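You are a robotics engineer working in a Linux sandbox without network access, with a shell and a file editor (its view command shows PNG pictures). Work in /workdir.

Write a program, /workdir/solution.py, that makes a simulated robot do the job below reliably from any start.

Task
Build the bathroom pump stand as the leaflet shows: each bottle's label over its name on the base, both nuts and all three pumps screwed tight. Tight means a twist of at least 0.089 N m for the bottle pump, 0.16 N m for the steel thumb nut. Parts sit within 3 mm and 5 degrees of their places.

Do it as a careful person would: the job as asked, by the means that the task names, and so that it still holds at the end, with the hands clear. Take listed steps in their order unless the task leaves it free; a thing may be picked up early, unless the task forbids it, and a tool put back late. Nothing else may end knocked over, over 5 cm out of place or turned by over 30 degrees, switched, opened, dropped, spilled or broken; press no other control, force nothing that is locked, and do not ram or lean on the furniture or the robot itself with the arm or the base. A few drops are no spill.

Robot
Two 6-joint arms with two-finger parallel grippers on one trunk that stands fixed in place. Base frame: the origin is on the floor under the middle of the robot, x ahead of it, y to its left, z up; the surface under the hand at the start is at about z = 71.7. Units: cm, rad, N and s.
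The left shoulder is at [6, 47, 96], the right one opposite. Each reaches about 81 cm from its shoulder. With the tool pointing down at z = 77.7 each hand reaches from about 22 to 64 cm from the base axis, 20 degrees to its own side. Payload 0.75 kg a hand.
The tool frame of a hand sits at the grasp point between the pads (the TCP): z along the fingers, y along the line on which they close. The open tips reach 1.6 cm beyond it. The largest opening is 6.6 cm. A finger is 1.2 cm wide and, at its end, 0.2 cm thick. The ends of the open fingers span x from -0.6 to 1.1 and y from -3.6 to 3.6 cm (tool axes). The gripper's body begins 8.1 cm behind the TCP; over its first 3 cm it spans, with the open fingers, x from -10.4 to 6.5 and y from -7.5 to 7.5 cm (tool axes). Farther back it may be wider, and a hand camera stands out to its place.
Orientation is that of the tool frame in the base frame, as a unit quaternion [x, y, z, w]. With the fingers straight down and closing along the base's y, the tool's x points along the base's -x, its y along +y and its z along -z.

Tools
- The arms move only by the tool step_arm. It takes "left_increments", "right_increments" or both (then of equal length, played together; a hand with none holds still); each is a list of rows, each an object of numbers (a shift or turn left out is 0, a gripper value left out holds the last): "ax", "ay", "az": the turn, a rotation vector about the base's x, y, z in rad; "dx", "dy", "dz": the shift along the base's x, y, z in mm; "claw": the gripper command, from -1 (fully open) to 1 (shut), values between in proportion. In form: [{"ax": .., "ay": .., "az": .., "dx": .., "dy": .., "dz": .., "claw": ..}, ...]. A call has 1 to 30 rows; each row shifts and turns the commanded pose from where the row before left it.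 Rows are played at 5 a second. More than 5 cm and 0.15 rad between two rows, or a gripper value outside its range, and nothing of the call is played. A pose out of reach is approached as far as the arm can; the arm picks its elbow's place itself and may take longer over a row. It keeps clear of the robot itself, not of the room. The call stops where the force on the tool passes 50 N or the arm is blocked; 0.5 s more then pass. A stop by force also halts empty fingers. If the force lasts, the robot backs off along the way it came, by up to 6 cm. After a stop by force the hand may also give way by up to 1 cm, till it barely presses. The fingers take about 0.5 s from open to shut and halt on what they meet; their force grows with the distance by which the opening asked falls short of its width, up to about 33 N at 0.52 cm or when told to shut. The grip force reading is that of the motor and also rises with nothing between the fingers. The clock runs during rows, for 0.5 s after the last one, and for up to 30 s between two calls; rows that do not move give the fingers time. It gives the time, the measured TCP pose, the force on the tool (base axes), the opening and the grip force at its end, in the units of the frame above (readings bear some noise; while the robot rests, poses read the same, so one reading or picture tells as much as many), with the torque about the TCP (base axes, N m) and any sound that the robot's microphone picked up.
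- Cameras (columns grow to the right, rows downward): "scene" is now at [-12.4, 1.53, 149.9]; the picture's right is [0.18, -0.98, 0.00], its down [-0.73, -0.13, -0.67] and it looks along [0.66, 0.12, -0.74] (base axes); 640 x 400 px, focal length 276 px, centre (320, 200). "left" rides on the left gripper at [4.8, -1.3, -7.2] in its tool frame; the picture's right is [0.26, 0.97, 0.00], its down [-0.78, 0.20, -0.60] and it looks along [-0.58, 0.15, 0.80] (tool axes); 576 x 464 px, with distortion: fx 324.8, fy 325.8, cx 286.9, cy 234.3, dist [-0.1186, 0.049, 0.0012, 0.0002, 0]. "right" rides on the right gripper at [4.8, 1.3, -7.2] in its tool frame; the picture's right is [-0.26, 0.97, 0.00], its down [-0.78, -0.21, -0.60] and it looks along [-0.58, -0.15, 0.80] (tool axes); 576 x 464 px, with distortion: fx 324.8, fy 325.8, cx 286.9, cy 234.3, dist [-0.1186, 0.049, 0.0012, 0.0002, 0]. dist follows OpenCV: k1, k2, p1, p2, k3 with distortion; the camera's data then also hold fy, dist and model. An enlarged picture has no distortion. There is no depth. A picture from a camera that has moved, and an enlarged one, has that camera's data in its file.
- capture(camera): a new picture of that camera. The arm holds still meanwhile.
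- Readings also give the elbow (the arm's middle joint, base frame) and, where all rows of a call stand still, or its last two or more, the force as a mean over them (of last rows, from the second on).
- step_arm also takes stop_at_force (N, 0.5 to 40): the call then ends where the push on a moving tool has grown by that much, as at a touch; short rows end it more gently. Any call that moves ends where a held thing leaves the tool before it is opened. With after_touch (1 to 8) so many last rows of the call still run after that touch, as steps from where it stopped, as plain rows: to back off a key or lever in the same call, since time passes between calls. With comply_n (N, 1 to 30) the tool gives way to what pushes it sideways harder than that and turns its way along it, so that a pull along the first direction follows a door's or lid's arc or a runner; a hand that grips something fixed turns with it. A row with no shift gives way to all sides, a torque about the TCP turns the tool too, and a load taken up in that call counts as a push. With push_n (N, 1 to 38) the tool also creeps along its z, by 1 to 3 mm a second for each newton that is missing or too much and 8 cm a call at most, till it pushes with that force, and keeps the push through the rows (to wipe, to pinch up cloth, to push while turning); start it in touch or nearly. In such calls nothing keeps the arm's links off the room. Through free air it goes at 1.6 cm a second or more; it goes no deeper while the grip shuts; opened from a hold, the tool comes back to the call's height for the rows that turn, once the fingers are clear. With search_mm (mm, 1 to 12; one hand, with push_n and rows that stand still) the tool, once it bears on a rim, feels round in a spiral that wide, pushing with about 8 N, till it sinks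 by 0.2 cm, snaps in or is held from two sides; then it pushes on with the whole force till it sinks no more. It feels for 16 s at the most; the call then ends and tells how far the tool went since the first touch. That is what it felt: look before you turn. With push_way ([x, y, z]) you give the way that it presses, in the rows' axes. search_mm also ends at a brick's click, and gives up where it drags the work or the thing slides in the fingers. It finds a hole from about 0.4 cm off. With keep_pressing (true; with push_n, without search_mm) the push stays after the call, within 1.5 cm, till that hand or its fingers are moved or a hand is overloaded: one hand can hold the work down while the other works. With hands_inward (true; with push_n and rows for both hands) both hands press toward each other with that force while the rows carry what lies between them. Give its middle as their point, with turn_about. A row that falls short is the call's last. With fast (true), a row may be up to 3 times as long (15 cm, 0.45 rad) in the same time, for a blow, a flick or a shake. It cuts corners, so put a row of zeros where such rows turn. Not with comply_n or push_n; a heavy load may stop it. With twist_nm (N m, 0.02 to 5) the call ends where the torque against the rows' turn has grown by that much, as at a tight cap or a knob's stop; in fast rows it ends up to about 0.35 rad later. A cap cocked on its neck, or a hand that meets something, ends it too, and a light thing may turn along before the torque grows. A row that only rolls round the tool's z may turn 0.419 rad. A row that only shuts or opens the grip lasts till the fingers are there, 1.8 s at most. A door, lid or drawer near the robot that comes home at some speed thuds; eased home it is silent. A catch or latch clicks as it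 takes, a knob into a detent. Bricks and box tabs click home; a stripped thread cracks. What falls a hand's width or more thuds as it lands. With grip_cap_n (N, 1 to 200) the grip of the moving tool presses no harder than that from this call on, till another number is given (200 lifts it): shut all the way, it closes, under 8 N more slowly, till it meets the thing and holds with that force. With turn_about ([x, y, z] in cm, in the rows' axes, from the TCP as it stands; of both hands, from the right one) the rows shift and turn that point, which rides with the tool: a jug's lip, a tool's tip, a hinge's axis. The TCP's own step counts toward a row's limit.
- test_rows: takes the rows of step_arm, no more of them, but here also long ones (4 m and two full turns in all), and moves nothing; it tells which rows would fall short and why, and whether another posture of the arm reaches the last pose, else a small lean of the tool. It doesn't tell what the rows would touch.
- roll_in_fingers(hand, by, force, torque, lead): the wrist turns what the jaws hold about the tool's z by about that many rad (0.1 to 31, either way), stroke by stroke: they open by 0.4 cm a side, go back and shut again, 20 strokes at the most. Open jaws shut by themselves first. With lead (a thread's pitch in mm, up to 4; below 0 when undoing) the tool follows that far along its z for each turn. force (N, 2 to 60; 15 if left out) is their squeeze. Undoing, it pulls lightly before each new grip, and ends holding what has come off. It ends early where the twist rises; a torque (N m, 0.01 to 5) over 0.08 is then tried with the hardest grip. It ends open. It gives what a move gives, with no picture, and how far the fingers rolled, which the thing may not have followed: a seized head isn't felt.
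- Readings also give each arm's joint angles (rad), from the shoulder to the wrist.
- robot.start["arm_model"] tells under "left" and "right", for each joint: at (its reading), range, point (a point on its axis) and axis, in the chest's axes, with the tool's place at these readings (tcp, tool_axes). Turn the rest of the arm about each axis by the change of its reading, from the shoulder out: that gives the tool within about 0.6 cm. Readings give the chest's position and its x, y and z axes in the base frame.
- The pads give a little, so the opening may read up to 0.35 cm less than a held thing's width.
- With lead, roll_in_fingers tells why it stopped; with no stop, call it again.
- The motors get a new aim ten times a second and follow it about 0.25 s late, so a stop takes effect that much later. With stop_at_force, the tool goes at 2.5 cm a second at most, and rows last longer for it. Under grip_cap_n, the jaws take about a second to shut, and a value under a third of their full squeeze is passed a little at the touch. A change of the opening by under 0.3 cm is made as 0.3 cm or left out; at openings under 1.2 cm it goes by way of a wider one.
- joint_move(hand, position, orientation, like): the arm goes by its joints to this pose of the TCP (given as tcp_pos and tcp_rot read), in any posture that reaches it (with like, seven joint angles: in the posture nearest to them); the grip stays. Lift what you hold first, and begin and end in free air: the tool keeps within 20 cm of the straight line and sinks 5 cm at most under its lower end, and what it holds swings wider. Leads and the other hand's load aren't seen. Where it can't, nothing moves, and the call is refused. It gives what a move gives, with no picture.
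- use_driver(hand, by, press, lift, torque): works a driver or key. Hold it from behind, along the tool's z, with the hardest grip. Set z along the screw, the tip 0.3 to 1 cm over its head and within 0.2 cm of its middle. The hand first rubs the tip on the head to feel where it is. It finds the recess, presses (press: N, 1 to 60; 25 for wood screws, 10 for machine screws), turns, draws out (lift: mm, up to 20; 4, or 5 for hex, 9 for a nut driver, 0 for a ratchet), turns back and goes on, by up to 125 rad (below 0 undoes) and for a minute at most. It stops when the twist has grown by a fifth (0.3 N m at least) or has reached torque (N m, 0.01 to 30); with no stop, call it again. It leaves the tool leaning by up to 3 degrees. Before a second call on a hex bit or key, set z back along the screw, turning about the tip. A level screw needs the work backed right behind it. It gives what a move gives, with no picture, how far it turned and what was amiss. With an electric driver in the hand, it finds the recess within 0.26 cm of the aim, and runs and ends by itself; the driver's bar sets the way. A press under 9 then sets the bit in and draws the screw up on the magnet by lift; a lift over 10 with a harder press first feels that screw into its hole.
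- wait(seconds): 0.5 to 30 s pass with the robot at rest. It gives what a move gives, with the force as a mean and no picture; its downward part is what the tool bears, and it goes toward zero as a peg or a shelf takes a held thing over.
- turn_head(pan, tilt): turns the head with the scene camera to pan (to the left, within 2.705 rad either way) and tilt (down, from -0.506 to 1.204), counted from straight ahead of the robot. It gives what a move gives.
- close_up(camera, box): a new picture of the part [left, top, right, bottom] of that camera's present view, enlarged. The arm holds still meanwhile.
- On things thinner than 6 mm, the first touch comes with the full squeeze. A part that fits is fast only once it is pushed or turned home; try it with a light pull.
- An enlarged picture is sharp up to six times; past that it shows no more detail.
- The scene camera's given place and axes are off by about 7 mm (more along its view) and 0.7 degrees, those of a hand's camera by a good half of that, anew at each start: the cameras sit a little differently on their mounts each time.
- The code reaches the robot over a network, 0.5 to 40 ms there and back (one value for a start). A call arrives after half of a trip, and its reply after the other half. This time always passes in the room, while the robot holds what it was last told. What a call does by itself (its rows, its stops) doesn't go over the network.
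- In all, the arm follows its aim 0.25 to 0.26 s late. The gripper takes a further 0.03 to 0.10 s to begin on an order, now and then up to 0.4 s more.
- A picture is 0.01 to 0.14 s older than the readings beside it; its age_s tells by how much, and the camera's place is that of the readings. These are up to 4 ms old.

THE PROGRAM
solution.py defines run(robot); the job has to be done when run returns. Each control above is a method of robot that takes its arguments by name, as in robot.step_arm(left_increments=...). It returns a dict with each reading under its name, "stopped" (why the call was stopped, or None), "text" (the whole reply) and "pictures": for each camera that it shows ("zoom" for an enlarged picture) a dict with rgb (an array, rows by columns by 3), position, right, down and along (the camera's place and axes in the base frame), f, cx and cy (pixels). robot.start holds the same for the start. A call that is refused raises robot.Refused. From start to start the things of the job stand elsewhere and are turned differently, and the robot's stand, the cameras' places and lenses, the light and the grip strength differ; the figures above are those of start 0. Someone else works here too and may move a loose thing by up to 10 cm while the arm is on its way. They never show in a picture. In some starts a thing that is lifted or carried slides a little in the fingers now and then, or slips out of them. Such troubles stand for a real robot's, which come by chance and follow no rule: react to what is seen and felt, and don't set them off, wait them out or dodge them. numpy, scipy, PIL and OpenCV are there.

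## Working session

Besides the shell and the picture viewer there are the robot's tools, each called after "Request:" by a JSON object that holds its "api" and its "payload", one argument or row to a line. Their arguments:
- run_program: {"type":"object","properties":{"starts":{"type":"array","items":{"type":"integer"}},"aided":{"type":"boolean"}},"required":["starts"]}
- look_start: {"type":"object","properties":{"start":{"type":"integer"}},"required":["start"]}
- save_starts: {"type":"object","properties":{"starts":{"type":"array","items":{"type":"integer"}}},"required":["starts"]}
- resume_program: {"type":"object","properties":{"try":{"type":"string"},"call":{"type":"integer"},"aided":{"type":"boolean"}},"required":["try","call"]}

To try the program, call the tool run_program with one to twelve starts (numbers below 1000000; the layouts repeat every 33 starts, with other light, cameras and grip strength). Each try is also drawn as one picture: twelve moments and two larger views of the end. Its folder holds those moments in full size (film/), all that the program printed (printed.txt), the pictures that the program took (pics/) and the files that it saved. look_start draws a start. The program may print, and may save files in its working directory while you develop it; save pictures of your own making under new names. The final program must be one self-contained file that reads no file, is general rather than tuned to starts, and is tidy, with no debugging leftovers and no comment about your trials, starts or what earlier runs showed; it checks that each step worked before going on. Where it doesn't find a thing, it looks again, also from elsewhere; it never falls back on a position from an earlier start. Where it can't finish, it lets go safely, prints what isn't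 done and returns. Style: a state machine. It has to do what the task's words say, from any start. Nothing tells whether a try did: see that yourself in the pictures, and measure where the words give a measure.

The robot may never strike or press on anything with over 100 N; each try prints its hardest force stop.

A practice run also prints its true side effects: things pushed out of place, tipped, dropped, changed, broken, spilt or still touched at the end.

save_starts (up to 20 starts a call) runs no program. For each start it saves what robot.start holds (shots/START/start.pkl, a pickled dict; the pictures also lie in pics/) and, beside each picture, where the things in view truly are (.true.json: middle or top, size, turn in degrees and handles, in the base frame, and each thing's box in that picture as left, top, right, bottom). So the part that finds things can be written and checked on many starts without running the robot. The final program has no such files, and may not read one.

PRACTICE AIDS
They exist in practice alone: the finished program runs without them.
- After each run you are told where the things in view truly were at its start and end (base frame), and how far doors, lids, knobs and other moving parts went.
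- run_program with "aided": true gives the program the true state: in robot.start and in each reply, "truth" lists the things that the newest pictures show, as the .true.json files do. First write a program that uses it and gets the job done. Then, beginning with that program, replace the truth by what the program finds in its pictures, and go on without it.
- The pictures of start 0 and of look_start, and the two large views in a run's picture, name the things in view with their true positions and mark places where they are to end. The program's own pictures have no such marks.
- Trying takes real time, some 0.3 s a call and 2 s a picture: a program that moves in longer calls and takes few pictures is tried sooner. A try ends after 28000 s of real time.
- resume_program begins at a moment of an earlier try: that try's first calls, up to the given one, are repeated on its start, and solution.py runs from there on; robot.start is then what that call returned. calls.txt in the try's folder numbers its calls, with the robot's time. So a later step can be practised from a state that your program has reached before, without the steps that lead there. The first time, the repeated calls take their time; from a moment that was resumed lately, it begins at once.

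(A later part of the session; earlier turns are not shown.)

```bash
cd /workdir && cat src/e_*.py src/f_*.py
```

```text
# ---------------------------------------------------------------------------------------------
# The arms
# ---------------------------------------------------------------------------------------------

UPPER_ARM, FOREARM, HAND_LENGTH = np.array([5.955, 0.0, 30.0]), 30.0, 19.976
JOINT_LOW = np.array([-1.6, -1.3, 0.4, -2.8, 0.22, -2.95])
JOINT_HIGH = np.array([1.9, 1.19, 2.8, 2.8, 2.12, 2.95])
SAG = np.array([0.0, 0.009, 0.012, 0.04, 0.04, 0.0])
FRICTION = np.array([0.005, 0.009, 0.009, 0.0015, 0.0, 0.005])
FLEX = rad([0.0, 0.08, 0.33, 1.0, 0.6, 0.0])
# An arm's errors: its joints' offsets, its camera's place, its mounting, and how much it flexes.
ERROR_SPREAD = np.r_[0.02, 0.012, 0.012, 0.05, 0.05, 0.05, 0.3, 0.3, 0.6, 0.005, 0.005, 0.005,
                     0.4, 0.4, 0.3, 0.005, 0.005, 0.3]
FULL_OPENING = 6.6


def weight_on_joints(q):
    """How strongly the arm's own weight turns each joint."""
    pitch = q[1] + q[2]
    s, c = np.sin(pitch), np.cos(pitch)
    elbow = s + 0.2 * (s * np.cos(q[4]) + c * np.cos(q[3]) * np.sin(q[4]))
    return np.array([0, 1.35 * np.sin(q[1] + 0.196) + elbow, elbow, -0.2 * s * np.sin(q[3]) * np.sin(q[4]),
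                     0.2 * (c * np.sin(q[4]) + s * np.cos(q[3]) * np.cos(q[4])), 0])


class Kinematics:
    """One arm's geometry, and the errors between its readings and where it truly is."""

    def __init__(self, side, start):
        self.side, self.sign = side, -1 if side == "left" else 1
        self.shoulder = np.round(start["chest position"], 1) + (6, -47 * self.sign, 0)
        self.mount = inv(self.tool_reading(start)) @ camera_pose(start["pictures"][side])
        self.set_errors(np.zeros(len(ERROR_SPREAD)))

    def set_errors(self, errors):
        self.errors = errors
        self.root = pose(self.shoulder) @ from_vector(np.r_[errors[12:17], 0])
        self.camera_mount = self.mount @ from_vector(errors[6:12])

    def tool_reading(self, reply):
        axes = Rotation.from_quat(reply[self.side + "_tcp_rot"]).as_matrix()
        return pose(reply[self.side + "_tcp_pos"], axes)

    def frames(self, q, root=None):
        """The poses of shoulder, elbow, wrist and tool."""
        upper = (self.root if root is None else root) @ turn_z(self.sign * q[0]) @ turn_y(q[1])
        elbow = upper @ pose(UPPER_ARM) @ turn_y(q[2])
        wrist = elbow @ shift(z=FOREARM) @ turn_z(self.sign * q[3]) @ turn_y(q[4])
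        return upper, elbow, wrist, wrist @ turn_z(self.sign * q[5]) @ shift(z=HAND_LENGTH)

    def forward(self, q):
        return self.frames(q)[3]

    def nominal(self, reading):
        """The tool's pose as the robot itself reckons it."""
        return self.frames(reading, pose(self.shoulder))[3]

    def jacobian(self, q):
        """The tool's nudge for a turn of each joint."""
        upper, elbow, wrist, tool = self.frames(q)
        axes = np.array([self.sign * UP, upper[:3, 1], elbow[:3, 1], self.sign * elbow[:3, 2], wrist[:3, 1],
                         self.sign * wrist[:3, 2]])
        places = np.array([m[:3, 3] for m in (upper, upper, elbow, wrist, wrist, wrist)])
        return np.c_[np.cross(axes, tool[:3, 3] - places), axes].T

    def joint_reading(self, reply):
        """The joint angles that agree best with all readings of a reply."""
        q = np.delete(reply[self.side + "_joint angles"], 2)
        trust = np.array([0.05, 0.05, 0.05, 0.6, 0.6, 0.6])
        slope = trust[:, None] * self.jacobian(q)
        gap = trust * difference(self.tool_reading(reply), self.nominal(q))
        return q + np.linalg.solve(slope.T @ slope + np.eye(6), slope.T @ gap)

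    def inverse(self, tool):
        """The joint angles for one tool pose or many, elbow up and wrist bent forward; NaN if too far."""
        tool = inv(self.root) @ tool
        x, y, z = np.moveaxis(tool[..., :3, 3] - HAND_LENGTH * tool[..., :3, 2], -1, 0)
        length, bend = norm(UPPER_ARM), np.arctan2(UPPER_ARM[0], UPPER_ARM[2])
        cosine = (x * x + y * y + z * z - length ** 2 - FOREARM ** 2) / (2 * length * FOREARM)
        elbow, waist = np.arccos(np.where(np.abs(cosine) < 1, cosine, np.nan)), np.arctan2(y, x)
        lean = np.arctan2(np.hypot(x, y), z) - np.arctan2(FOREARM * np.sin(elbow), length + FOREARM * cosine)
        cw, sw, cp, sp = (f(angle)[..., None] for angle in (waist, lean + elbow) for f in (np.cos, np.sin))
        outward, w1 = cw * tool[..., 0, :3] + sw * tool[..., 1, :3], cw * tool[..., 1, :3] - sw * tool[..., 0, :3]
        w0, w2 = cp * outward - sp * tool[..., 2, :3], sp * outward + cp * tool[..., 2, :3]
        return np.stack([self.sign * waist, lean - bend, elbow + bend, self.sign * np.arctan2(w1[..., 2], w0[..., 2]),
                         np.arccos(np.clip(w2[..., 2], -1, 1)), self.sign * np.arctan2(w2[..., 1], -w2[..., 0])], -1)

    def offsets(self, reading):
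        return self.errors[:6] + FLEX * (1 + self.errors[17]) * weight_on_joints(reading)

    def true_joints(self, reading):
        return reading + self.offsets(reading)

    def reading_for(self, q):
        return q - self.offsets(q - self.errors[:6])

    def camera(self, q):
        return self.forward(q) @ self.camera_mount

    def slack(self, q):
        """How far each joint is from the end of its range, and the hand's back from the forearm."""
        reading = q - self.errors[:6]
        bend, roll = q[..., 4:5], q[..., 5:]
        folded = 10.4 * np.sin(bend) * -np.cos(roll) - 8.9 * np.cos(bend)
        return np.concatenate([np.minimum(reading - JOINT_LOW, JOINT_HIGH - reading), (12.4 - folded) / 6], -1)

    def strain(self, q):
        """The cost of postures: infinite where a joint has no play left."""
        slack = np.nan_to_num(self.slack(q), nan=-1.0)
        cost = (np.clip(1 - slack / 0.25, 0, 1) ** 2).sum(-1) + np.abs(q) @ (0, 0, 0, 0.2, 0, 0.05)
        return np.where(slack.min(-1) > 0.03, cost, np.inf)

    def solve(self, tool):
        """The true joint angles for a tool pose within the joints' ranges, or None."""
        q = self.inverse(tool)
        return q if (self.slack(q) > 0).all() else None


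class Mishap(Exception):
    """A step didn't go as planned."""


class Arm(Kinematics):
    """Moves one arm along joint paths, making up for its sag and friction."""

    def __init__(self, rig, side):
        super().__init__(side, rig.reply)
        self.rig, self.load = rig, None
        self.forget_command()

    @property
    def reading(self):
        return self.joint_reading(self.rig.reply)

    @property
    def q(self):
        return self.true_joints(self.reading)

    @property
    def tool(self):
        return self.forward(self.q)

    @property
    def opening(self):
        return self.rig.reply[self.side + "_gripper_width"]

    def forget_command(self):
        """Takes the command from the readings, after the robot has set it by itself."""
        self.goal, self.bias = self.reading, np.zeros(6)
        self.aim = self.goal - SAG * weight_on_joints(self.goal)

    def take_stock(self):
        """With nothing touching the hand, learns how far the joints rest from their goal."""
        bias = self.bias + self.goal - self.reading
        if norm(self.jacobian(self.goal)[:3] @ bias) > 2.2:
            self.forget_command()
            raise Mishap("the hand is held back")
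        self.goal, self.bias = self.reading, bias

    def rows(self, path, fast=False):
        rows, (longest, widest) = [], (14.0, 0.43) if fast else (4.7, 0.14)
        for q in path:
            goal = self.reading_for(q)
            step = goal - self.goal
            slack = np.sign(step) * (np.abs(step) > 2e-4) * FRICTION
            aim = goal - SAG * weight_on_joints(goal) + slack + self.bias
            change = difference(self.nominal(aim), self.nominal(self.aim))
            count = int(max(norm(change[:3]) / longest, norm(change[3:]) / widest)) + 1
            tools = [self.nominal(a) for a in np.linspace(self.aim, aim, count + 1)]
            for before, after in zip(tools, tools[1:]):
                numbers = difference(after, before) * (10, 10, 10, 1, 1, 1)
                rows.append(dict(zip(("dx", "dy", "dz", "ax", "ay", "az"), numbers.tolist())))
            self.goal, self.aim = goal, aim
        return rows

    def play(self, rows, **options):
        for first in range(0, len(rows), 30):
            reply = self.rig.call("step_arm", **{self.side + "_increments": rows[first:first + 30]}, **options)
            if reply["stopped"] or "out of reach" in reply["text"]:
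                self.forget_command()
                raise Mishap(reply["stopped"] or "out of reach")

    def follow(self, path, free=True, fast=False, rest=1, **options):
        """Runs through a list of true joint angles; free tells that nothing touches the hand."""
        if fast:
            options["fast"] = True
        self.play(self.rows(path, fast) + [{"dx": 0.0}] * rest, **options)
        if free:
            self.take_stock()

    def sweep(self, a, b, length=4.0, angle=0.13):
        """Joint angles from a (left out) to b, so close that the tool moves little between them."""
        tools = [self.forward(q) for q in np.linspace(a, b, 5)]
        changes = np.array([difference(m, n) for m, n in zip(tools, tools[1:])])
        count = int(4 * max(norm(changes[:, :3], axis=1).max() / length, norm(changes[:, 3:], axis=1).max() / angle))
        return list(np.linspace(a, b, count + 2)[1:])

    def glide(self, postures):
        """Moves swiftly through these postures, easing off at each."""
        path = []
        for a, b in zip(postures, postures[1:]):
            count = len(self.sweep(a, b, 6.0 if self.load else 8.0, 0.28 if self.load else 0.38)) + 2
            pace = np.minimum(np.minimum(np.arange(count), np.arange(count)[::-1]) + 1, 3)
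            path += list(a + np.outer(np.cumsum(pace) / pace.sum(), b - a))
        self.follow(path, fast=True)

    def line(self, a, b, length=1.0):
        """Joint angles that take the tool straight from pose a (left out) to b."""
        change = difference(b, a)
        count = int(max(norm(change[:3]) / length, norm(change[3:]) / 0.1)) + 1
        path = [self.solve(nudged(a, change * k / count)) for k in range(1, count + 1)]
        if any(q is None for q in path) or not np.abs(np.diff([self.inverse(a)] + path, axis=0)).max() < 0.6:
            raise Mishap("the arm has no straight way to its aim")
        return path

    def go_straight(self, tool, length=1.0, free=True):
        self.follow(self.line(self.tool, tool, length), free)

    def fine_step(self, q, held, target, leeway):
        """Joint angles near q that bring the frame held in the hand to its target.

        The waist and the elbow stick and slip, so they are left out where the leeway (a nudge)
        allows it.
        """
        for joints in ([3, 4], [3, 4, 5], [1, 3, 4], [1, 3, 4, 5], [0, 1, 3, 4, 5], list(range(6))):
            result = q.copy()
            for _ in range(3):
                tool = self.forward(result)
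                slope = self.jacobian(result)
                slope[:3] += np.cross(slope[3:].T, tool[:3, :3] @ held[:3, 3]).T
                miss = difference(target, tool @ held)
                result[joints] += np.linalg.lstsq(slope[:, joints] / leeway[:, None], miss / leeway)[0]
            if (np.abs(difference(target, self.forward(result) @ held)) < leeway).all():
                break
        if np.abs(result - q).max() > 0.5:
            raise Mishap("the arm has no way to its aim")
        return result

    def steer(self, held, target, leeway, tolerance, tries=6):
        """In free air, corrects the arm till the held frame is sideways within the tolerance."""
        for _ in range(tries):
            miss = difference(target, self.tool @ held)
            if norm(miss[:2]) < tolerance and (np.abs(miss[2:]) < leeway[2:]).all():
                return
            step = self.fine_step(self.q, held, target, leeway) - self.q
            step[4] *= 0.5 if abs(step[4]) < 0.006 else 1
            self.follow(self.sweep(self.q, self.q + step, 1.2))

    def press(self, held, target, leeway, length=0.4):
        """Leads the held frame toward a target that it may not get to; gives where it got."""
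        start = self.true_joints(self.goal)
        self.follow(self.sweep(start, self.fine_step(start, held, target, leeway), length), free=False)
        return self.tool @ held

    def set_opening(self, width, **options):
        self.play([{"claw": float(np.clip(1 - 2 * width / FULL_OPENING, -1, 1))}], **options)

    def twist(self, held, angle):
        """Turns the held frame clockwise about its z axis; gives the torque that then acts against it."""
        start = self.forward(self.true_joints(self.goal)) @ held
        steps = np.linspace(0, angle, int(abs(angle) / 0.41) + 2)[1:]
        path = self.inverse(np.array([start @ turn_z(-step) @ inv(held) for step in steps]))
        if not (self.slack(path) > -0.07).all():
            raise Mishap("the hand can't turn that far")
        self.follow(path, free=False, fast=True, rest=0)
        return np.dot(self.rig.reply[self.side + "_wrist_torque"], start[:3, 2])

    def parts(self, q, opening):
        """The solids of fingers, palm and forearm."""
        _, elbow, _, tool = self.frames(q)
        return [fingers_solid(round(opening, 1)).at(tool), PALM.at(tool), FOREARM_SOLID.at(elbow)]


class Rig:
    """The robot, its last readings and its two arms."""

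    def __init__(self, robot):
        self.robot, self.reply = robot, robot.start
        self.arms = [Arm(self, "left"), Arm(self, "right")]

    def call(self, name, **arguments):
        reply = getattr(self.robot, name)(**arguments)
        if "left_tcp_pos" in reply:
            self.reply = reply
        return reply


class Calibration:
    """Finds the errors of both arms, and the base's pose, from hand-camera sights of the base."""

    BASE_SPREAD = np.array([1.5, 1.5, 1.5, 0.03])
    SIGHT_FLOOR = np.diag(np.square([0.03, 0.03, 0.03, 0.0015, 0.0015, 0.0015]))

    def __init__(self, arms, base):
        self.arms, self.first_base, self.base = list(arms), base, base
        self.sights, self.state = [], np.zeros(4 + 2 * len(ERROR_SPREAD))

    def sight(self, arm, reading, view, fit):
        """A fit as the base's pose in the camera, with the matrix that weighs its error."""
        axes = np.kron(np.eye(2), fit.pose[:3, :3])
        covariance = 4 * np.linalg.inv(axes.T @ fit.information @ axes + 0.1 * np.eye(6)) + self.SIGHT_FLOOR
        weight = np.linalg.cholesky(np.linalg.inv(covariance)).T
        return arm, reading, inv(view.camera) @ fit.pose, weight

    def _adopt(self, state):
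        x, y, z, yaw = state[:4] * self.BASE_SPREAD
        self.state, self.base = state, nudged(self.first_base, np.array([x, y, z, 0, 0, yaw]))
        for arm, errors in zip(self.arms, state[4:].reshape(2, -1)):
            arm.set_errors(errors * ERROR_SPREAD)

    def misfits(self):
        return np.array([weight @ to_vector(inv(arm.camera(arm.true_joints(reading)) @ seen) @ self.base)
                         for arm, reading, seen, weight in self.sights])

    def update(self):
        def residuals(state):
            self._adopt(state)
            misfits = self.misfits()
            return np.r_[(misfits / (1 + (misfits ** 2).sum(1, keepdims=True) / 16) ** 0.4).ravel(), state]

        self._adopt(least_squares(residuals, self.state, method="lm", xtol=1e-4, ftol=1e-4).x)


# ---------------------------------------------------------------------------------------------
# What is known about the things on the table
# ---------------------------------------------------------------------------------------------

ZONE = ((19, -64), (82, 70))
SEAT, NUT_SEAT, NUT_TRAVEL, PUMP_SEAT, PUMP_TRAVEL = 0.8, POST_TOP + PLATE_THICKNESS, 0.62, 12.85, 0.8
FINISHED_STAND = Solid.around([box_corners((-12.8, -3.35, 0), (12.8, 3.35, POCKET_FLOOR)),
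                               box_corners((-12.8, -2.6, 0), (12.8, 2.6, 14)),
                               box_corners((-7.8, -3, 14), (7.8, 1.5, PUMP_SEAT + PUMP_TOP))], 1.0)
UPRIGHT, LOOSE = (0.6, 0.6, 0.2, 0.01, 0.01, 0.1), (0.6, 0.6, 0.6, 0.15, 0.15, 0.15)


def pump_lying(height, lean=0.0):
    return shift(z=height) @ turn_y(PI / 2 + lean) @ shift(z=-0.8) @ turn_z(PI)


class Kind:
    """A sort of thing: how it looks and how it may rest on the table.

    usual and rare are the resting poses that are searched for first and last. A fit counts from
    the given quality on, and the thing is looked at from the given distance.
    """

    def __init__(self, name, shape, usual, rare, quality, distance, sketch=None):
        self.name, self.shape, self.sketch = name, shape, sketch or shape
        self.usual, self.rare, self.quality, self.distance = usual, rare, quality, distance

    def spread(self, where):
        """How far a pose found by the search may be off."""
        return LOOSE if self.name == "pump" or (self.name == "bottle" and where[2, 2] < 0.99) else UPRIGHT


EYE = np.eye(4)
KINDS = {kind.name: kind for kind in (
    Kind("leaflet", LEAFLET, turned(turn_z(-2.7), 2.3, 0.025), [], 0.75, 45),
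    Kind("holder", HOLDER, turned(EYE, PI, 0.06) + turned(shift(z=11.25) @ turn_y(PI / 2) @ shift(z=-5.35), 2 * PI, 0.1),
         turned(shift(z=4.47) @ turn_x(1.76), 2 * PI, 0.06) + turned(shift(z=10.7) @ turn_x(PI), PI, 0.06), 0.62, 40),
    Kind("base", BASE, turned(EYE, PI, 0.045), [], 0.6, 36),
    Kind("plate", PLATE, turned(shift(z=REST_HEIGHT), PI, 0.045), turned(EYE, PI, 0.045), 0.7, 34),
    Kind("bottle", BOTTLE, turned(EYE, PI / 2, 0.17),
         [rest for height, lean in ((2.3, 0), (3.8, 0.3), (3.8, -0.2))
          for rest in turned(shift(z=height) @ turn_y(PI / 2 + lean) @ shift(z=-6), 2 * PI, 0.09)], 0.56, 28),
    Kind("nut", NUT, [EYE, shift(z=0.6)], [shift(z=NUT_TOP) @ turn_x(PI)], 0.72, 21),
    Kind("pump", PUMP, [rest for height in (1.42, 2.05) for rest in turned(pump_lying(height), 2 * PI, 0.05)],
         [rest for height, lean in ((2.8, 0), (1.5, 0.15), (1.9, -0.15), (2.9, 0.17), (2.6, -0.2))
          for rest in turned(pump_lying(height, lean), 2 * PI, 0.06)], 0.55, 27, PUMP_SKETCH))}


class Thing:
    """A thing on the table. Its pose is None while it is lost; slot is its pose on the base."""

    def __init__(self, kind, name=None):
        self.kind, self.name = KINDS[kind], name or kind
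        self.last_pose, self.warmth, self.moves = None, 0.0, 0
        self.lose()

    def lose(self):
        self.pose, self.solid = None, None
        self.doubt()

    def doubt(self):
        """Keeps no more of what is known about the thing than roughly where it is."""
        self.slot, self.examined, self.twisted, self.tight = None, False, 0.0, False
        self.front_known = self.kind.name != "bottle"

    def set_pose(self, where):
        self.pose, self.last_pose, self.solid = where, where, self.kind.shape.solid.at(where)

    @property
    def done(self):
        return self.slot is not None and (self.tight or self.kind.name in ("bottle", "plate"))


class World:
    def __init__(self, shoulder_height):
        self.table, self.deck, self.rest = 72.0, DECK.at(shift(z=shoulder_height)), None
        self.leaflet, self.holder, self.base, self.plate = (Thing(n) for n in ("leaflet", "holder", "base", "plate"))
        self.bottles = [Thing("bottle", name + " bottle") for name in ("body wash", "conditioner", "shampoo")]
        self.nuts, self.pumps = [Thing("nut") for _ in range(2)], [Thing("pump") for _ in range(3)]
        self.steps = [self.bottles, [self.plate], self.nuts, self.pumps]
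        self.parts = sum(self.steps, [])
        self.things = [self.leaflet, self.holder, self.base] + self.parts
        self.pockets, self.holder_home = [POCKET_PITCH, 0, -POCKET_PITCH], None
        xs, ys = (np.arange(low + 2, high, 2.0) for low, high in zip(*ZONE))
        self.grid, self.grid_shape = np.array(list(itertools.product(xs, ys, [0.0]))), (len(xs), len(ys))
        self.unseen, self.bare = np.ones(len(self.grid)), np.zeros(len(self.grid), bool)

    def solids(self, *left_out):
        left_out += tuple(self.riders()) if self.holder in left_out else ()
        things = [t.solid for t in self.things if t.solid and t not in left_out]
        return things + [self.deck] + ([self.rest] if self.rest else [])

    @property
    def mounted(self):
        return [t for t in self.parts if t.slot is not None]

    @property
    def loose(self):
        return [t for t in self.parts if t.slot is None and t.solid]

    @property
    def holder_away(self):
        if self.holder_home is None or self.holder.pose is None:
            return self.holder_home is not None
        return norm(difference(self.holder.pose, self.holder_home) * (1, 1, 1, 10, 10, 10)) > 2.5

    def riders(self):
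        """The small parts that lie in the holder and go where it goes."""
        small = [t for t in self.nuts + self.pumps if t.solid and self.holder.solid]
        return [t for t in small
                if (np.abs(put(inv(self.holder.pose) @ t.pose, (0, 0, 0.8)) - 5 * UP) < (10.5, 4.6, 4.2)).all()]

    def body(self, thing):
        """The solid that moves with a thing, in its own frame."""
        if thing is not self.holder:
            return thing.kind.shape.solid
        pieces = [put(inv(thing.pose) @ t.pose, piece) for t in self.riders() for piece in t.kind.shape.pieces]
        return Solid.around(HOLDER.pieces + pieces, HOLDER.step)

    def move(self, thing, where):
        """Moves a thing together with what is on it."""
        change = where @ inv(thing.pose)
        for other in self.riders() if thing is self.holder else self.mounted if thing is self.base else []:
            other.set_pose(change @ other.pose)
        thing.set_pose(where)

    def mount(self, thing, slot):
        thing.slot, thing.examined = slot, True
        thing.set_pose(self.base.pose @ slot)

    @contextlib.contextmanager
    def supposing(self, moved=(), gone=(), finished=False):
        """Within this, some things are moved or gone, and the stand may be as good as finished."""
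        saved = [dict(vars(t)) for t in self.things]
        for thing, where in moved:
            self.move(thing, where)
        for thing in gone:
            thing.solid = None
        if finished:
            self.base.solid = FINISHED_STAND.at(self.base.pose)
        try:
            yield
        finally:
            for thing, state in zip(self.things, saved):
                vars(thing).update(state)

    def stand(self):
        """The shape of the base with the bottles and the plate that are on it, and those things."""
        members = [t for t in self.mounted if t.kind.name in ("bottle", "plate")]
        return Shape.joined([(BASE, EYE)] + [(t.kind.shape, t.slot) for t in members]), members + [self.base]

    def slots(self, thing):
        """The poses, in the base's frame, in which this thing may be let go, with a cost for each."""
        if thing is self.holder:
            return [inv(self.base.pose) @ (thing.pose if self.holder_home is None else self.holder_home)], [0]
        if thing in self.bottles:
            return [shift(self.pockets[self.bottles.index(thing)], 0, SEAT)], [0]
        if thing is self.plate:
            return [shift(z=POST_TOP) @ turn_z(yaw) for yaw in (0, PI)], [0, 0]
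        if thing in self.nuts:
            places, z = (-POST_X, POST_X), NUT_SEAT + NUT_TRAVEL
        else:
            places, z = self.pockets, PUMP_SEAT + PUMP_TRAVEL
        taken = [t.slot[0, 3] for t in self.mounted if t.kind is thing.kind and t is not thing]
        slots = [shift(x, 0, z) @ turn for x in places if all(abs(x - other) > 1 for other in taken)
                 for turn in turned(EYE, 2 * PI, PI / 12)]
        return slots, [0.08 * abs(slot[0, 3]) for slot in slots]

    def slot_at(self, thing, where):
        """The slot in which a thing seen at this pose sits, or None."""
        local = inv(self.base.pose) @ where
        for slot in self.slots(thing)[0]:
            if thing in self.nuts + self.pumps:
                height = np.clip(local[2, 3], NUT_SEAT if thing in self.nuts else PUMP_SEAT, slot[2, 3])
                slot = shift(slot[0, 3], 0, height) @ turn_z(heading(local[:3, 0]))
            if (np.abs(difference(local, slot)) < (0.3, 0.3, 0.35, 0.09, 0.09, 0.08)).all():
                return slot
        return None

    def on_stand(self, where):
        """Tells whether a thing at this pose stands in the base or sits on it."""
        x, y, z = put(inv(self.base.pose), where[:3, 3])
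        return abs(x) < POST_X + 1 and abs(y) < 1 and z > 0.3 and where[2, 2] > 0.95

    def spots(self, thing):
        """The poses on bare table in which this thing may be put down, with a cost for each."""
        rests = [pump_lying(COLLAR_RADIUS) @ shift(z=2) if thing in self.pumps else EYE]
        if thing in self.bottles and thing.pose[2, 2] < 0.7:
            sides = [shift(z=BOTTLE_HALF) @ turn_y(PI / 2) @ shift(z=-7) @ turn for turn in turned(EYE, 2 * PI, PI / 2)]
            rests.append(max(sides, key=lambda side: side[2, :3] @ thing.pose[2, :3]))
        if thing is self.holder:
            rests = [pose((0, 0, thing.pose[2, 3] - thing.solid.low[2]), thing.pose[:3, :3])]
        turns = [turn for rest in rests for turn in turned(rest, 2 * PI, 2 * PI if thing in self.nuts else PI / 6)]
        body, others = self.body(thing), self.solids(thing)
        outlines = [body.at(turn).points[::len(body.points) // 50] for turn in turns]
        vacated = thing.solid.distance(self.grid + UP * (self.table + 0.3)) < 2.5
        bare = cv2.erode((self.bare | vacated).reshape(self.grid_shape).astype(np.uint8), np.ones((3, 3)))
        poses, costs = [], []
        for x, y in itertools.product(np.arange(25, 62, 4), np.arange(-60, 58, 4)):
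            for turn, outline in zip(turns, outlines):
                points = outline + (x, y, self.table)
                cells = np.round((points - self.grid[0])[:, :2] / 2).astype(int)
                if (cells >= 0).all() and (cells < bare.shape).all() and bare[tuple(cells.T)].all():
                    low, high = points.min(0) - 6, points.max(0) + 6
                    gap = min([6] + [o.distance(points).min() for o in others if (high > o.low).all() and (low < o.high).all()])
                    if gap > 2:
                        poses.append(shift(x, y, self.table) @ turn)
                        costs.append(0.3 * (6 - gap) + 0.015 * norm(poses[-1][:3, 3] - self.base.pose[:3, 3]))
        return poses, costs
```

```bash
cd /workdir && cat src/g_*.py
```

```text
# ---------------------------------------------------------------------------------------------
# Planning grasps and ways
# ---------------------------------------------------------------------------------------------

FREE, TIGHT = 2.0, 0.15
PARK = np.array([-0.9, -0.6, 2.05, 0.0, 1.7, 0.0])
HAND_CORNERS = np.c_[np.vstack([box_corners((-0.15, -0.9, 1.0), (0.87, 0.9, 1.6)), PALM.corners]), np.ones(40)]
# How far a thing is lifted straight up to come free of the stand.
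DRAW = {"bottle": 3.0, "plate": 3.2, "nut": 1.6, "pump": 11.3, "holder": 0.8}

# A grasp: the tool's pose in the thing's frame, the width between the pads, and if it suits the stand.
Grasp = collections.namedtuple("Grasp", "tool width cost mounts", defaults=(0.0, True))
Load = collections.namedtuple("Load", "thing grasp body")
# A visit takes or leaves a thing at a pose. Its two ways are shifts that lead out to free air.
Visit = collections.namedtuple("Visit", "arm grasp where slot opening empty_way loaded_way cost")


def pinches(point, width, depth, closings, leans, cost=0.0, pad=PAD_X, cant=0.0):
    """Grasps round a point, closing across the thing's z and leaning about the line of closing."""
    return [Grasp(pose(point) @ turn_z(2 * PI * k / closings) @ turn_x(cant) @ turn_y(PI + lean)
                  @ shift(-pad, 0, -depth), width, cost + 0.8 * abs(lean) + 12 * abs(cant))
            for k in range(closings) for lean in sorted({s * rad(a) for a in leans for s in (-1, 1)})]


@functools.lru_cache(None)
def grasps_of(name):
    """The grasps of a kind of thing in which the fingers touch it with their pads alone."""
    if name == "bottle":
        found = (pinches((0, 0, 10.2), 2 * BOTTLE_HALF, 0.7, 4, (0, 20, 45, 65, 90))
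                 + pinches((0, 0, 12.6), 2 * NECK_RADIUS, 1.0, 24, (0, 20, 40, 55), 0.6))
    elif name == "plate":
        found = [grasp for x in (0, -3.1, 3.1, -6, 6) for cant in (0, -0.13, 0.13, -0.26, 0.26)
                 for grasp in pinches((x, 0, 0.25), 4.8, 1.1 - 2.4 * abs(cant), 2, (0, 15, 30, 42), 0.4 * abs(x), cant=cant)]
        found += [grasp for x in (0, -3.1, 3.1) for grasp in pinches((x, 0, 0.4), 4.8, 1.37, 2, (0,), 4 + abs(x))]
    elif name == "holder":
        found = [grasp for x in (0, -2, 2, -4, 4) for cant in (0, -0.15, 0.15)
                 for grasp in pinches((x, 0, 10.3), 5.0, 0.7 - 2.5 * abs(cant), 2, (0, 15, 30, 45), 0.6 * abs(x), cant=cant)]
        found += [grasp for x in (-10.65, 10.65) for grasp in pinches((x, 0, 5), 5.0, 0.7, 2, (60, 90, 120), 2)
                  if grasp.tool[0, 2] * x < 0]
    elif name == "nut":
        found = (pinches((0, 0, 0.9), 2 * NUT_RADIUS, 1.0, 24, (0,), pad=0)
                 + pinches((0, 0, 0.95), 2 * NUT_RADIUS, 1.1, 24, (20, 40, 55), 0.3))
    else:
        found = pinches((0, 0, 0.8), 2 * COLLAR_RADIUS, 1.0, 24, (105, 120, 140), -1)
        for z, width, cost in ((-1.25, 1.12, 1), (-4.5, 0.44, 3), (-8, 0.44, 4)):
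            found += pinches((0, 0, z), width, 1.0, 24, (40, 65, 90, 115, 140), cost)
        found += [Grasp(turn @ shift(1.15, 0, 0.8) @ turn_y(-PI / 2) @ turn_z(s * PI / 2) @ shift(-PAD_X, 0, -1.2),
                        COLLAR_TOP, 3.5) for turn in turned(EYE, 2 * PI, PI / 12) for s in (-1, 1)]
        found = [grasp._replace(mounts=False) for grasp in found]
        found += pinches((0, 0, 0.8), 2 * COLLAR_RADIUS, 1.0, 24, (30, 45, 60, 75, 90), -0.4)
    body = KINDS[name].shape.solid
    return [g for g in found if fingers_solid(round(g.width + 0.5, 1)).at(g.tool).gap(body, 0.3) > 0.12]


class Planner:
    def __init__(self, arms, world):
        self.arms, self.world = arms, world

    def room(self, arm, q, opening, obstacles, limit=FREE, load=None, floor=None):
        """The least room round the hand, the forearm and the load, up to a limit."""
        parts = list(zip(arm.parts(q, opening), (0, 0.6, 0.8)))
        if load:
            parts.append((load.body.at(arm.forward(q) @ inv(load.grasp.tool)), 0))
        for part, margin in parts:
            height = part.low[2] - margin - (self.world.table if floor is None else floor)
            limit = min(limit, height if height < TIGHT else max(1, height - 1))
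            for obstacle in obstacles:
                limit = min(limit, part.gap(obstacle, max(limit, 0) + margin + 0.01) - margin)
        return limit

    def _walk(self, arm, tool, offsets, opening, obstacles, floor, least, carried):
        """Yields for one shift of the hand after another its room, and if all is free there, till it is barred."""
        joints = arm.inverse(np.array([pose(offset) @ tool for offset in offsets]))
        smooth = np.abs(np.diff(joints, axis=0, prepend=joints[:1])).max(1) < 0.4
        for offset, q, usable in zip(offsets, joints, smooth & (arm.slack(joints).min(1) > 0.2 * least)):
            room = free = self.room(arm, q, opening, obstacles, floor=floor) if usable else -np.inf
            if room < least:
                return
            if carried:
                solid = carried[0].at(pose(offset))
                gaps = np.array([solid.gap(obstacle, FREE) for obstacle in obstacles])
                if (gaps < carried[1]).any():
                    return
                free = min(room, gaps.min(), solid.low[2] - floor - 1)
            yield room, free >= FREE

    def way_out(self, arm, tool, opening, obstacles, floor, least=TIGHT, lift=0.0, carried=None):
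        """The shifts that lead the hand up by lift and on to free air, with their cost; or None.

        carried is the solid in the hand, with the gap that it has to keep from each obstacle.
        """
        setting = opening, obstacles, floor, least
        rise = spaced((0, 0, 0), UP * lift, 0.4 if lift < 1 else 1.2)
        rooms = [room for room, _ in self._walk(arm, tool, rise, *setting, carried if lift < 1 else None)]
        if len(rooms) < len(rise):
            return None
        back, home = -tool[:3, 2], unit((arm.shoulder - tool[:3, 3]) * (1, 1, 0))
        directions = [(0, UP), (0.3, back)] if carried else [(0, back), (0.3, UP)]
        directions.append((0.5, unit(UP + 0.5 * home)))
        if carried or least < 0:
            level = [turn_z(angle)[:3, :3] @ home for angle in rad([0, 30, -30, 60, -60, 90, -90, 135, -135, 180])]
            directions += [(0.8, way) for way in level] + [(1.0, unit(way + 0.7 * UP)) for way in level]
        best = None
        for extra, direction in directions:
            offsets = rise[-1] + np.outer((0.5, 1, 1.6, 2.3, *np.arange(3, 24, 1.3)), direction)
            tightest = min(rooms)
            for offset, (room, free) in zip(offsets, self._walk(arm, tool, offsets, *setting, carried)):
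                tightest = min(tightest, room)
                cost = extra + 3 * max(0, 1 - tightest) ** 2 + 0.02 * norm(offset)
                if best and cost > best[1] - 0.1:
                    break
                if free:
                    best = [rise[-1]] * (lift > 0) + [offset], cost
                    break
        return best

    def visit(self, arm, thing, grasp, where, slot=None, bold=False):
        """How the arm gets to and from the thing at this pose, or None. Bold, it may nudge small parts."""
        tool, solid = where @ grasp.tool, self.world.body(thing).at(where)
        small = [t for t in self.world.nuts + self.world.pumps if bold and t.slot is None]
        others, floor = self.world.solids(thing, *small), min(self.world.table, solid.low[2])
        q, least = arm.inverse(tool), 0 if bold else TIGHT
        openings = [min(FULL_OPENING, grasp.width + play) for play in (2.2, 1.4, 0.8)]
        rooms = [self.room(arm, q, opening, others + [solid], floor=floor) for opening in openings]
        opening = openings[int(np.argmax(rooms))]
        empty = max(rooms) >= least and self.way_out(arm, tool, opening, others + [solid], floor, least)
        if not empty:
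            return None
        if self.world.on_stand(where):
            lift, gaps = DRAW[thing.kind.name], 0.6
        else:
            lift, gaps = 0.8, np.array([solid.gap(other, 0.5) for other in others]) - (0.3 if bold else 0.06)
        loaded = self.way_out(arm, tool, grasp.width, others, floor, least, lift, (solid, gaps))
        return loaded and Visit(arm, grasp, where, slot, opening, empty[0], loaded[0], empty[1] + loaded[1])

    def _strains(self, poses, grasps, lift):
        """For each pose, and each grasp by each arm, the strain of being there and a little above."""
        tools, costs = np.array([g.tool for g in grasps]), np.array([g.cost for g in grasps])
        result = np.full((len(poses), len(self.arms), len(grasps)), np.inf)
        for row, where in zip(result, poses):
            placed = where @ tools
            fits = (placed[:, 2] @ HAND_CORNERS.T).min(1) > self.world.table - 0.3
            if self.world.on_stand(where):
                fits &= [g.mounts for g in grasps]
            both = np.array([placed[fits], shift(z=lift) @ placed[fits]])
            for cells, arm in zip(row, self.arms):
                cells[fits] = arm.strain(arm.inverse(both)).max(0) + costs[fits]
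        return result.reshape(len(poses), -1)

    def can_take(self, thing):
        grasps = grasps_of(thing.kind.name)
        strains = self._strains([thing.pose], grasps, 0.8)[0]
        hands = list(itertools.product(self.arms, grasps))
        return any(self.visit(hands[k][0], thing, hands[k][1], thing.pose) for k in strains.argsort() if strains[k] < 20)

    def blockers(self, thing):
        """The loose things that have to go before this one can be taken, the nearest first."""
        movable = self.world.loose + [self.world.holder]
        gaps = {t: thing.solid.gap(t.solid, 18) for t in movable if t.solid and t is not thing}
        result = sorted((t for t in gaps if gaps[t] < 18), key=lambda t: (t is not self.world.holder, -gaps[t]))
        for spared in [None] + result:
            with self.world.supposing(gone=[t for t in result if t is not spared]):
                free = self.can_take(thing)
            if free:
                result = [t for t in result if t is not spared]
            elif spared is None:
                return []
        return sorted(result, key=gaps.get)

    def route(self, thing, bearer=None, aside=None, bold=False):
        """The first two visits of the easiest way to bring a thing to its slot, or None.

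        It may be put down and taken anew twice on its way. bearer is the arm that already holds
        it. With aside it first has to go to a place on the table that this function accepts.
        """
        grasps = grasps_of(thing.kind.name) + ([bearer.load.grasp] if bearer else [])
        hands = list(itertools.product(self.arms, grasps))
        slots, extra = self.world.slots(thing)
        poses = [[thing.pose], None, [self.world.base.pose @ slot for slot in slots]]
        costs = [self._strains(poses[0], grasps, 0.8), None,
                 self._strains(poses[2], grasps, DRAW[thing.kind.name] + 1) + np.c_[extra]]
        known, accepted = {}, {}
        if bearer:
            costs[0][0] = [0 if arm is bearer and grasp is bearer.load.grasp else np.inf for arm, grasp in hands]
            known[0, 0, costs[0].argmin()] = None
        for stages in ([0, 1, 2], [0, 1]) if aside else ([0, 2], [0, 1, 2], [0, 1, 1, 2]):
            if 1 in stages and poses[1] is None:
                poses[1], extra = self.world.spots(thing)
                if not poses[1] or not (bearer or bold or self.can_take(thing)):
                    return None
                costs[1] = self._strains(poses[1], grasps, 3.0) + np.c_[extra]
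            shared = np.flatnonzero(sum(np.isfinite(costs[stage]).any(0) for stage in stages) > 1)
            tables = [None if table is None else table[:, shared] for table in costs]
            for _ in range(1200 if len(shared) else 0):
                chain = [(stages[layer], row, k) for layer, row, k in cheapest_chain([tables[s] for s in stages])]
                fresh = [key for key in chain if (*key[:2], shared[key[2]]) not in known]
                if not chain or len(accepted) > 40:
                    break
                if fresh:
                    stage, row, k = min(fresh, key=lambda key: key[0] == 1)
                    arm, grasp = hands[shared[k]]
                    visit = known[stage, row, shared[k]] = self.visit(
                        arm, thing, grasp, poses[stage][row], slots[row] if stage == 2 else None, bold)
                    tables[stage][row, k] += 0.7 * visit.cost - 0.5 if visit else np.inf
                    costs[stage][row, shared[k]] = tables[stage][row, k]
                    continue
                row = chain[1][1]
                if not aside or accepted.setdefault(row, aside(poses[1][row])):
                    return [known[stage, row, shared[k]] for stage, row, k in chain[:2]]
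                apart = norm((np.array(poses[1]) - poses[1][row]) * (8, 8, 8, 1), axis=(1, 2))
                for table in (tables[1], costs[1]):
                    table += np.c_[np.where(apart > 0, 1.5 * np.exp(-apart / 10), np.inf)]
        return None

    def escape(self, arm):
        """The shifts that lead from where the hand is to free air without getting tighter, or None."""
        tool, load = arm.tool, arm.load
        others = self.world.solids(load and load.thing)
        least = min(-0.1, self.room(arm, arm.q, arm.opening, others) - 0.2)
        lift, carried = 0, None
        if load:
            where = tool @ inv(load.grasp.tool)
            solid = load.body.at(where)
            carried = solid, np.array([solid.gap(other, 0.5) for other in others]) - 0.2
            if self.world.on_stand(where):
                seat = self.world.base.pose @ self.world.slots(load.thing)[0][0]
                lift = max(1, seat[2, 3] + DRAW[load.thing.kind.name] - where[2, 3])
        found = self.way_out(arm, tool, arm.opening, others, self.world.table, least, lift, carried)
        return found and found[0]

    def travel(self, arm, goal, margin=4.0):
        """Joint angles, from the arm's own to the goal, between which it can glide, or None."""
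        obstacles, opening = self.world.solids(arm.load and arm.load.thing), arm.opening
        ends = [arm.q, goal]
        places = [arm.forward(q)[:3, 3] for q in ends]
        rooms = [self.room(arm, q, opening, obstacles, margin, arm.load) - 0.4 for q in ends]

        def roomy(q):
            place = arm.forward(q)[:3, 3]
            need = min(margin, *(room + 0.12 * norm(place - end) for room, end in zip(rooms, places)))
            return self.room(arm, q, opening, obstacles, need, arm.load) >= need

        vias = [arm.solve(shift(z=z) @ arm.forward(q)) for q in ends for z in (4, 10)]
        for q, share in itertools.product(ends + [np.mean(ends, 0)], (0.2, 0.5, 1)):
            vias.append(q + share * (np.array([0, -0.45, 1.7, 0, 0, 0]) - q) * (0, 1, 1, 0, 0, 0))
        vias += [np.r_[q[0], -0.45, 1.7, 0, 1.5, q[5] / 2] for q in ends]
        nodes = ends + [q for q in vias if q is not None and (arm.slack(q) > 0).all() and roomy(q)]

        @functools.lru_cache(None)
        def open_between(a, b):
            path = arm.sweep(nodes[a], nodes[b], 2.0, 0.12)[:-1]
            return all((arm.slack(q) > -0.05).all() and roomy(q) for k in (0, 2, 1, 3) for q in path[k::4])

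        def length(path):
            return sum(0.3 + norm((nodes[a] - nodes[b]) * (1.5, 1.5, 1, 0.6, 0.6, 0.5)) for a, b in zip(path, path[1:]))

        paths = [(0, *middle, 1) for n in (0, 1, 2) for middle in itertools.permutations(range(2, len(nodes)), n)]
        for path in sorted(paths, key=length):
            if all(open_between(a, b) for a, b in zip(path, path[1:])):
                return [nodes[k] for k in path]
        return None

    def stroke(self, thing, height, closings, width, rise):
        """The best grip from above for turning a mounted thing: a visit, and how far it turns back and forth."""
        angles, options = np.arange(-59, 60) * 0.1, []
        swings = np.array([thing.pose @ turn_z(-angle) for angle in angles])
        for arm, closing, lean in itertools.product(self.arms, closings, rad([0, -7, 7, -14, 14, -22, 22])):
            grasp = Grasp(shift(z=height - 1) @ turn_z(closing) @ turn_y(PI + lean) @ shift(z=-1), width, 0)
            joints = arm.inverse(swings @ grasp.tool)
            strain = np.maximum(arm.strain(joints), arm.strain(arm.inverse(shift(z=rise) @ swings @ grasp.tool)))
            if np.isfinite(strain[59]):
                barred = ~np.isfinite(strain) | ~(np.abs(joints - joints[59])[:, 5] < np.abs(angles) + 0.5)
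                back, forth = (0.1 * (np.argmax(np.r_[side, True]) - 1) for side in (barred[59::-1], barred[59:]))
                cost = 25 * abs(lean) - forth + strain[59 + int(5 * forth)] + 0.5 * norm(arm.q[:3] - joints[59, :3])
                options += [(cost, arm, grasp, back, forth)] if forth > 0.45 else []
        for _, arm, grasp, back, forth in sorted(options, key=lambda option: option[0])[:12]:
            ends = [thing.pose @ turn_z(-angle) @ grasp.tool for angle in (0, forth)]
            ways = [self.way_out(arm, tool, width + 1.4, obstacles, self.world.table)
                    for tool, obstacles in zip(ends, (self.world.solids(), self.world.solids(thing)))]
            if all(ways):
                return Visit(arm, grasp, thing.pose, thing.slot, width + 1.4, ways[0][0], None, 0), back, forth
        return None

    def viewpoint(self, arm, points, distance, others, wish, margin=3.0):
        """Joint angles from which the hand's camera sees these points well, or None.

        wish gives a cost for each direction toward the camera and each posture.
        """
        middle = points.mean(0)
        sights = np.array([pose(middle) @ turn_z(azimuth) @ turn_y(PI + tilt) @ shift(z=-distance * farther)
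                           for farther in (1, 1.3, 1.7) for tilt in rad([14, 30, 46, 60, 70])
                           for azimuth in np.arange(12) * PI / 6 + 6 * tilt])
        eyes = sights[:, :3, 3]
        rolls = np.array([roll @ turn_x(-0.31) @ inv(arm.camera_mount) for roll in turned(EYE, 2 * PI, PI / 8)])
        joints = arm.inverse(sights[:, None] @ rolls)
        moves = np.abs(joints - arm.q) @ (0.3, 0.3, 0.3, 0.15, 0.15, 0.12)
        costs = (0.5 * arm.strain(joints) + np.nan_to_num(moves + wish(unit(eyes - middle)[:, None], joints))
                 + 2.5 * (norm(eyes - middle, axis=1, keepdims=True) / distance - 1))
        obstacles, tested = self.world.solids(), set()
        for _ in range(600):
            row, column = np.unravel_index(costs.argmin(), costs.shape)
            if costs[row, column] > 30:
                break
            if row not in tested:
                tested.add(row)
                hidden = np.any([solid.hides(points, eyes[row]) for solid in others], 0).mean()
                costs[row] += 6 * hidden if hidden < 0.85 else np.inf
            elif self.room(arm, joints[row, column], arm.opening, obstacles, margin) < margin:
                costs[row, column] = np.inf
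            else:
                return joints[row, column]
        return None


def cheapest_chain(tables):
    """Picks a row in each table of costs, and a column that each table shares with the next.

    Gives (table, row, column) for both ends of each such link, or nothing if every chain is barred.
    """
    totals, links = np.zeros(len(tables[0])), []
    for before, after in zip(tables, tables[1:]):
        leaving = totals[:, None] + before
        arriving = leaving.min(0) + after
        totals = arriving.min(1)
        links.append((leaving.argmin(0), arriving.argmin(1)))
    row, chain = totals.argmin(), []
    if not np.isfinite(totals[row]):
        return []
    for layer, (sources, columns) in reversed(list(enumerate(links))):
        column = columns[row]
        chain = [(layer, sources[column], column), (layer + 1, row, column)] + chain
        row = sources[column]
    return chain
```

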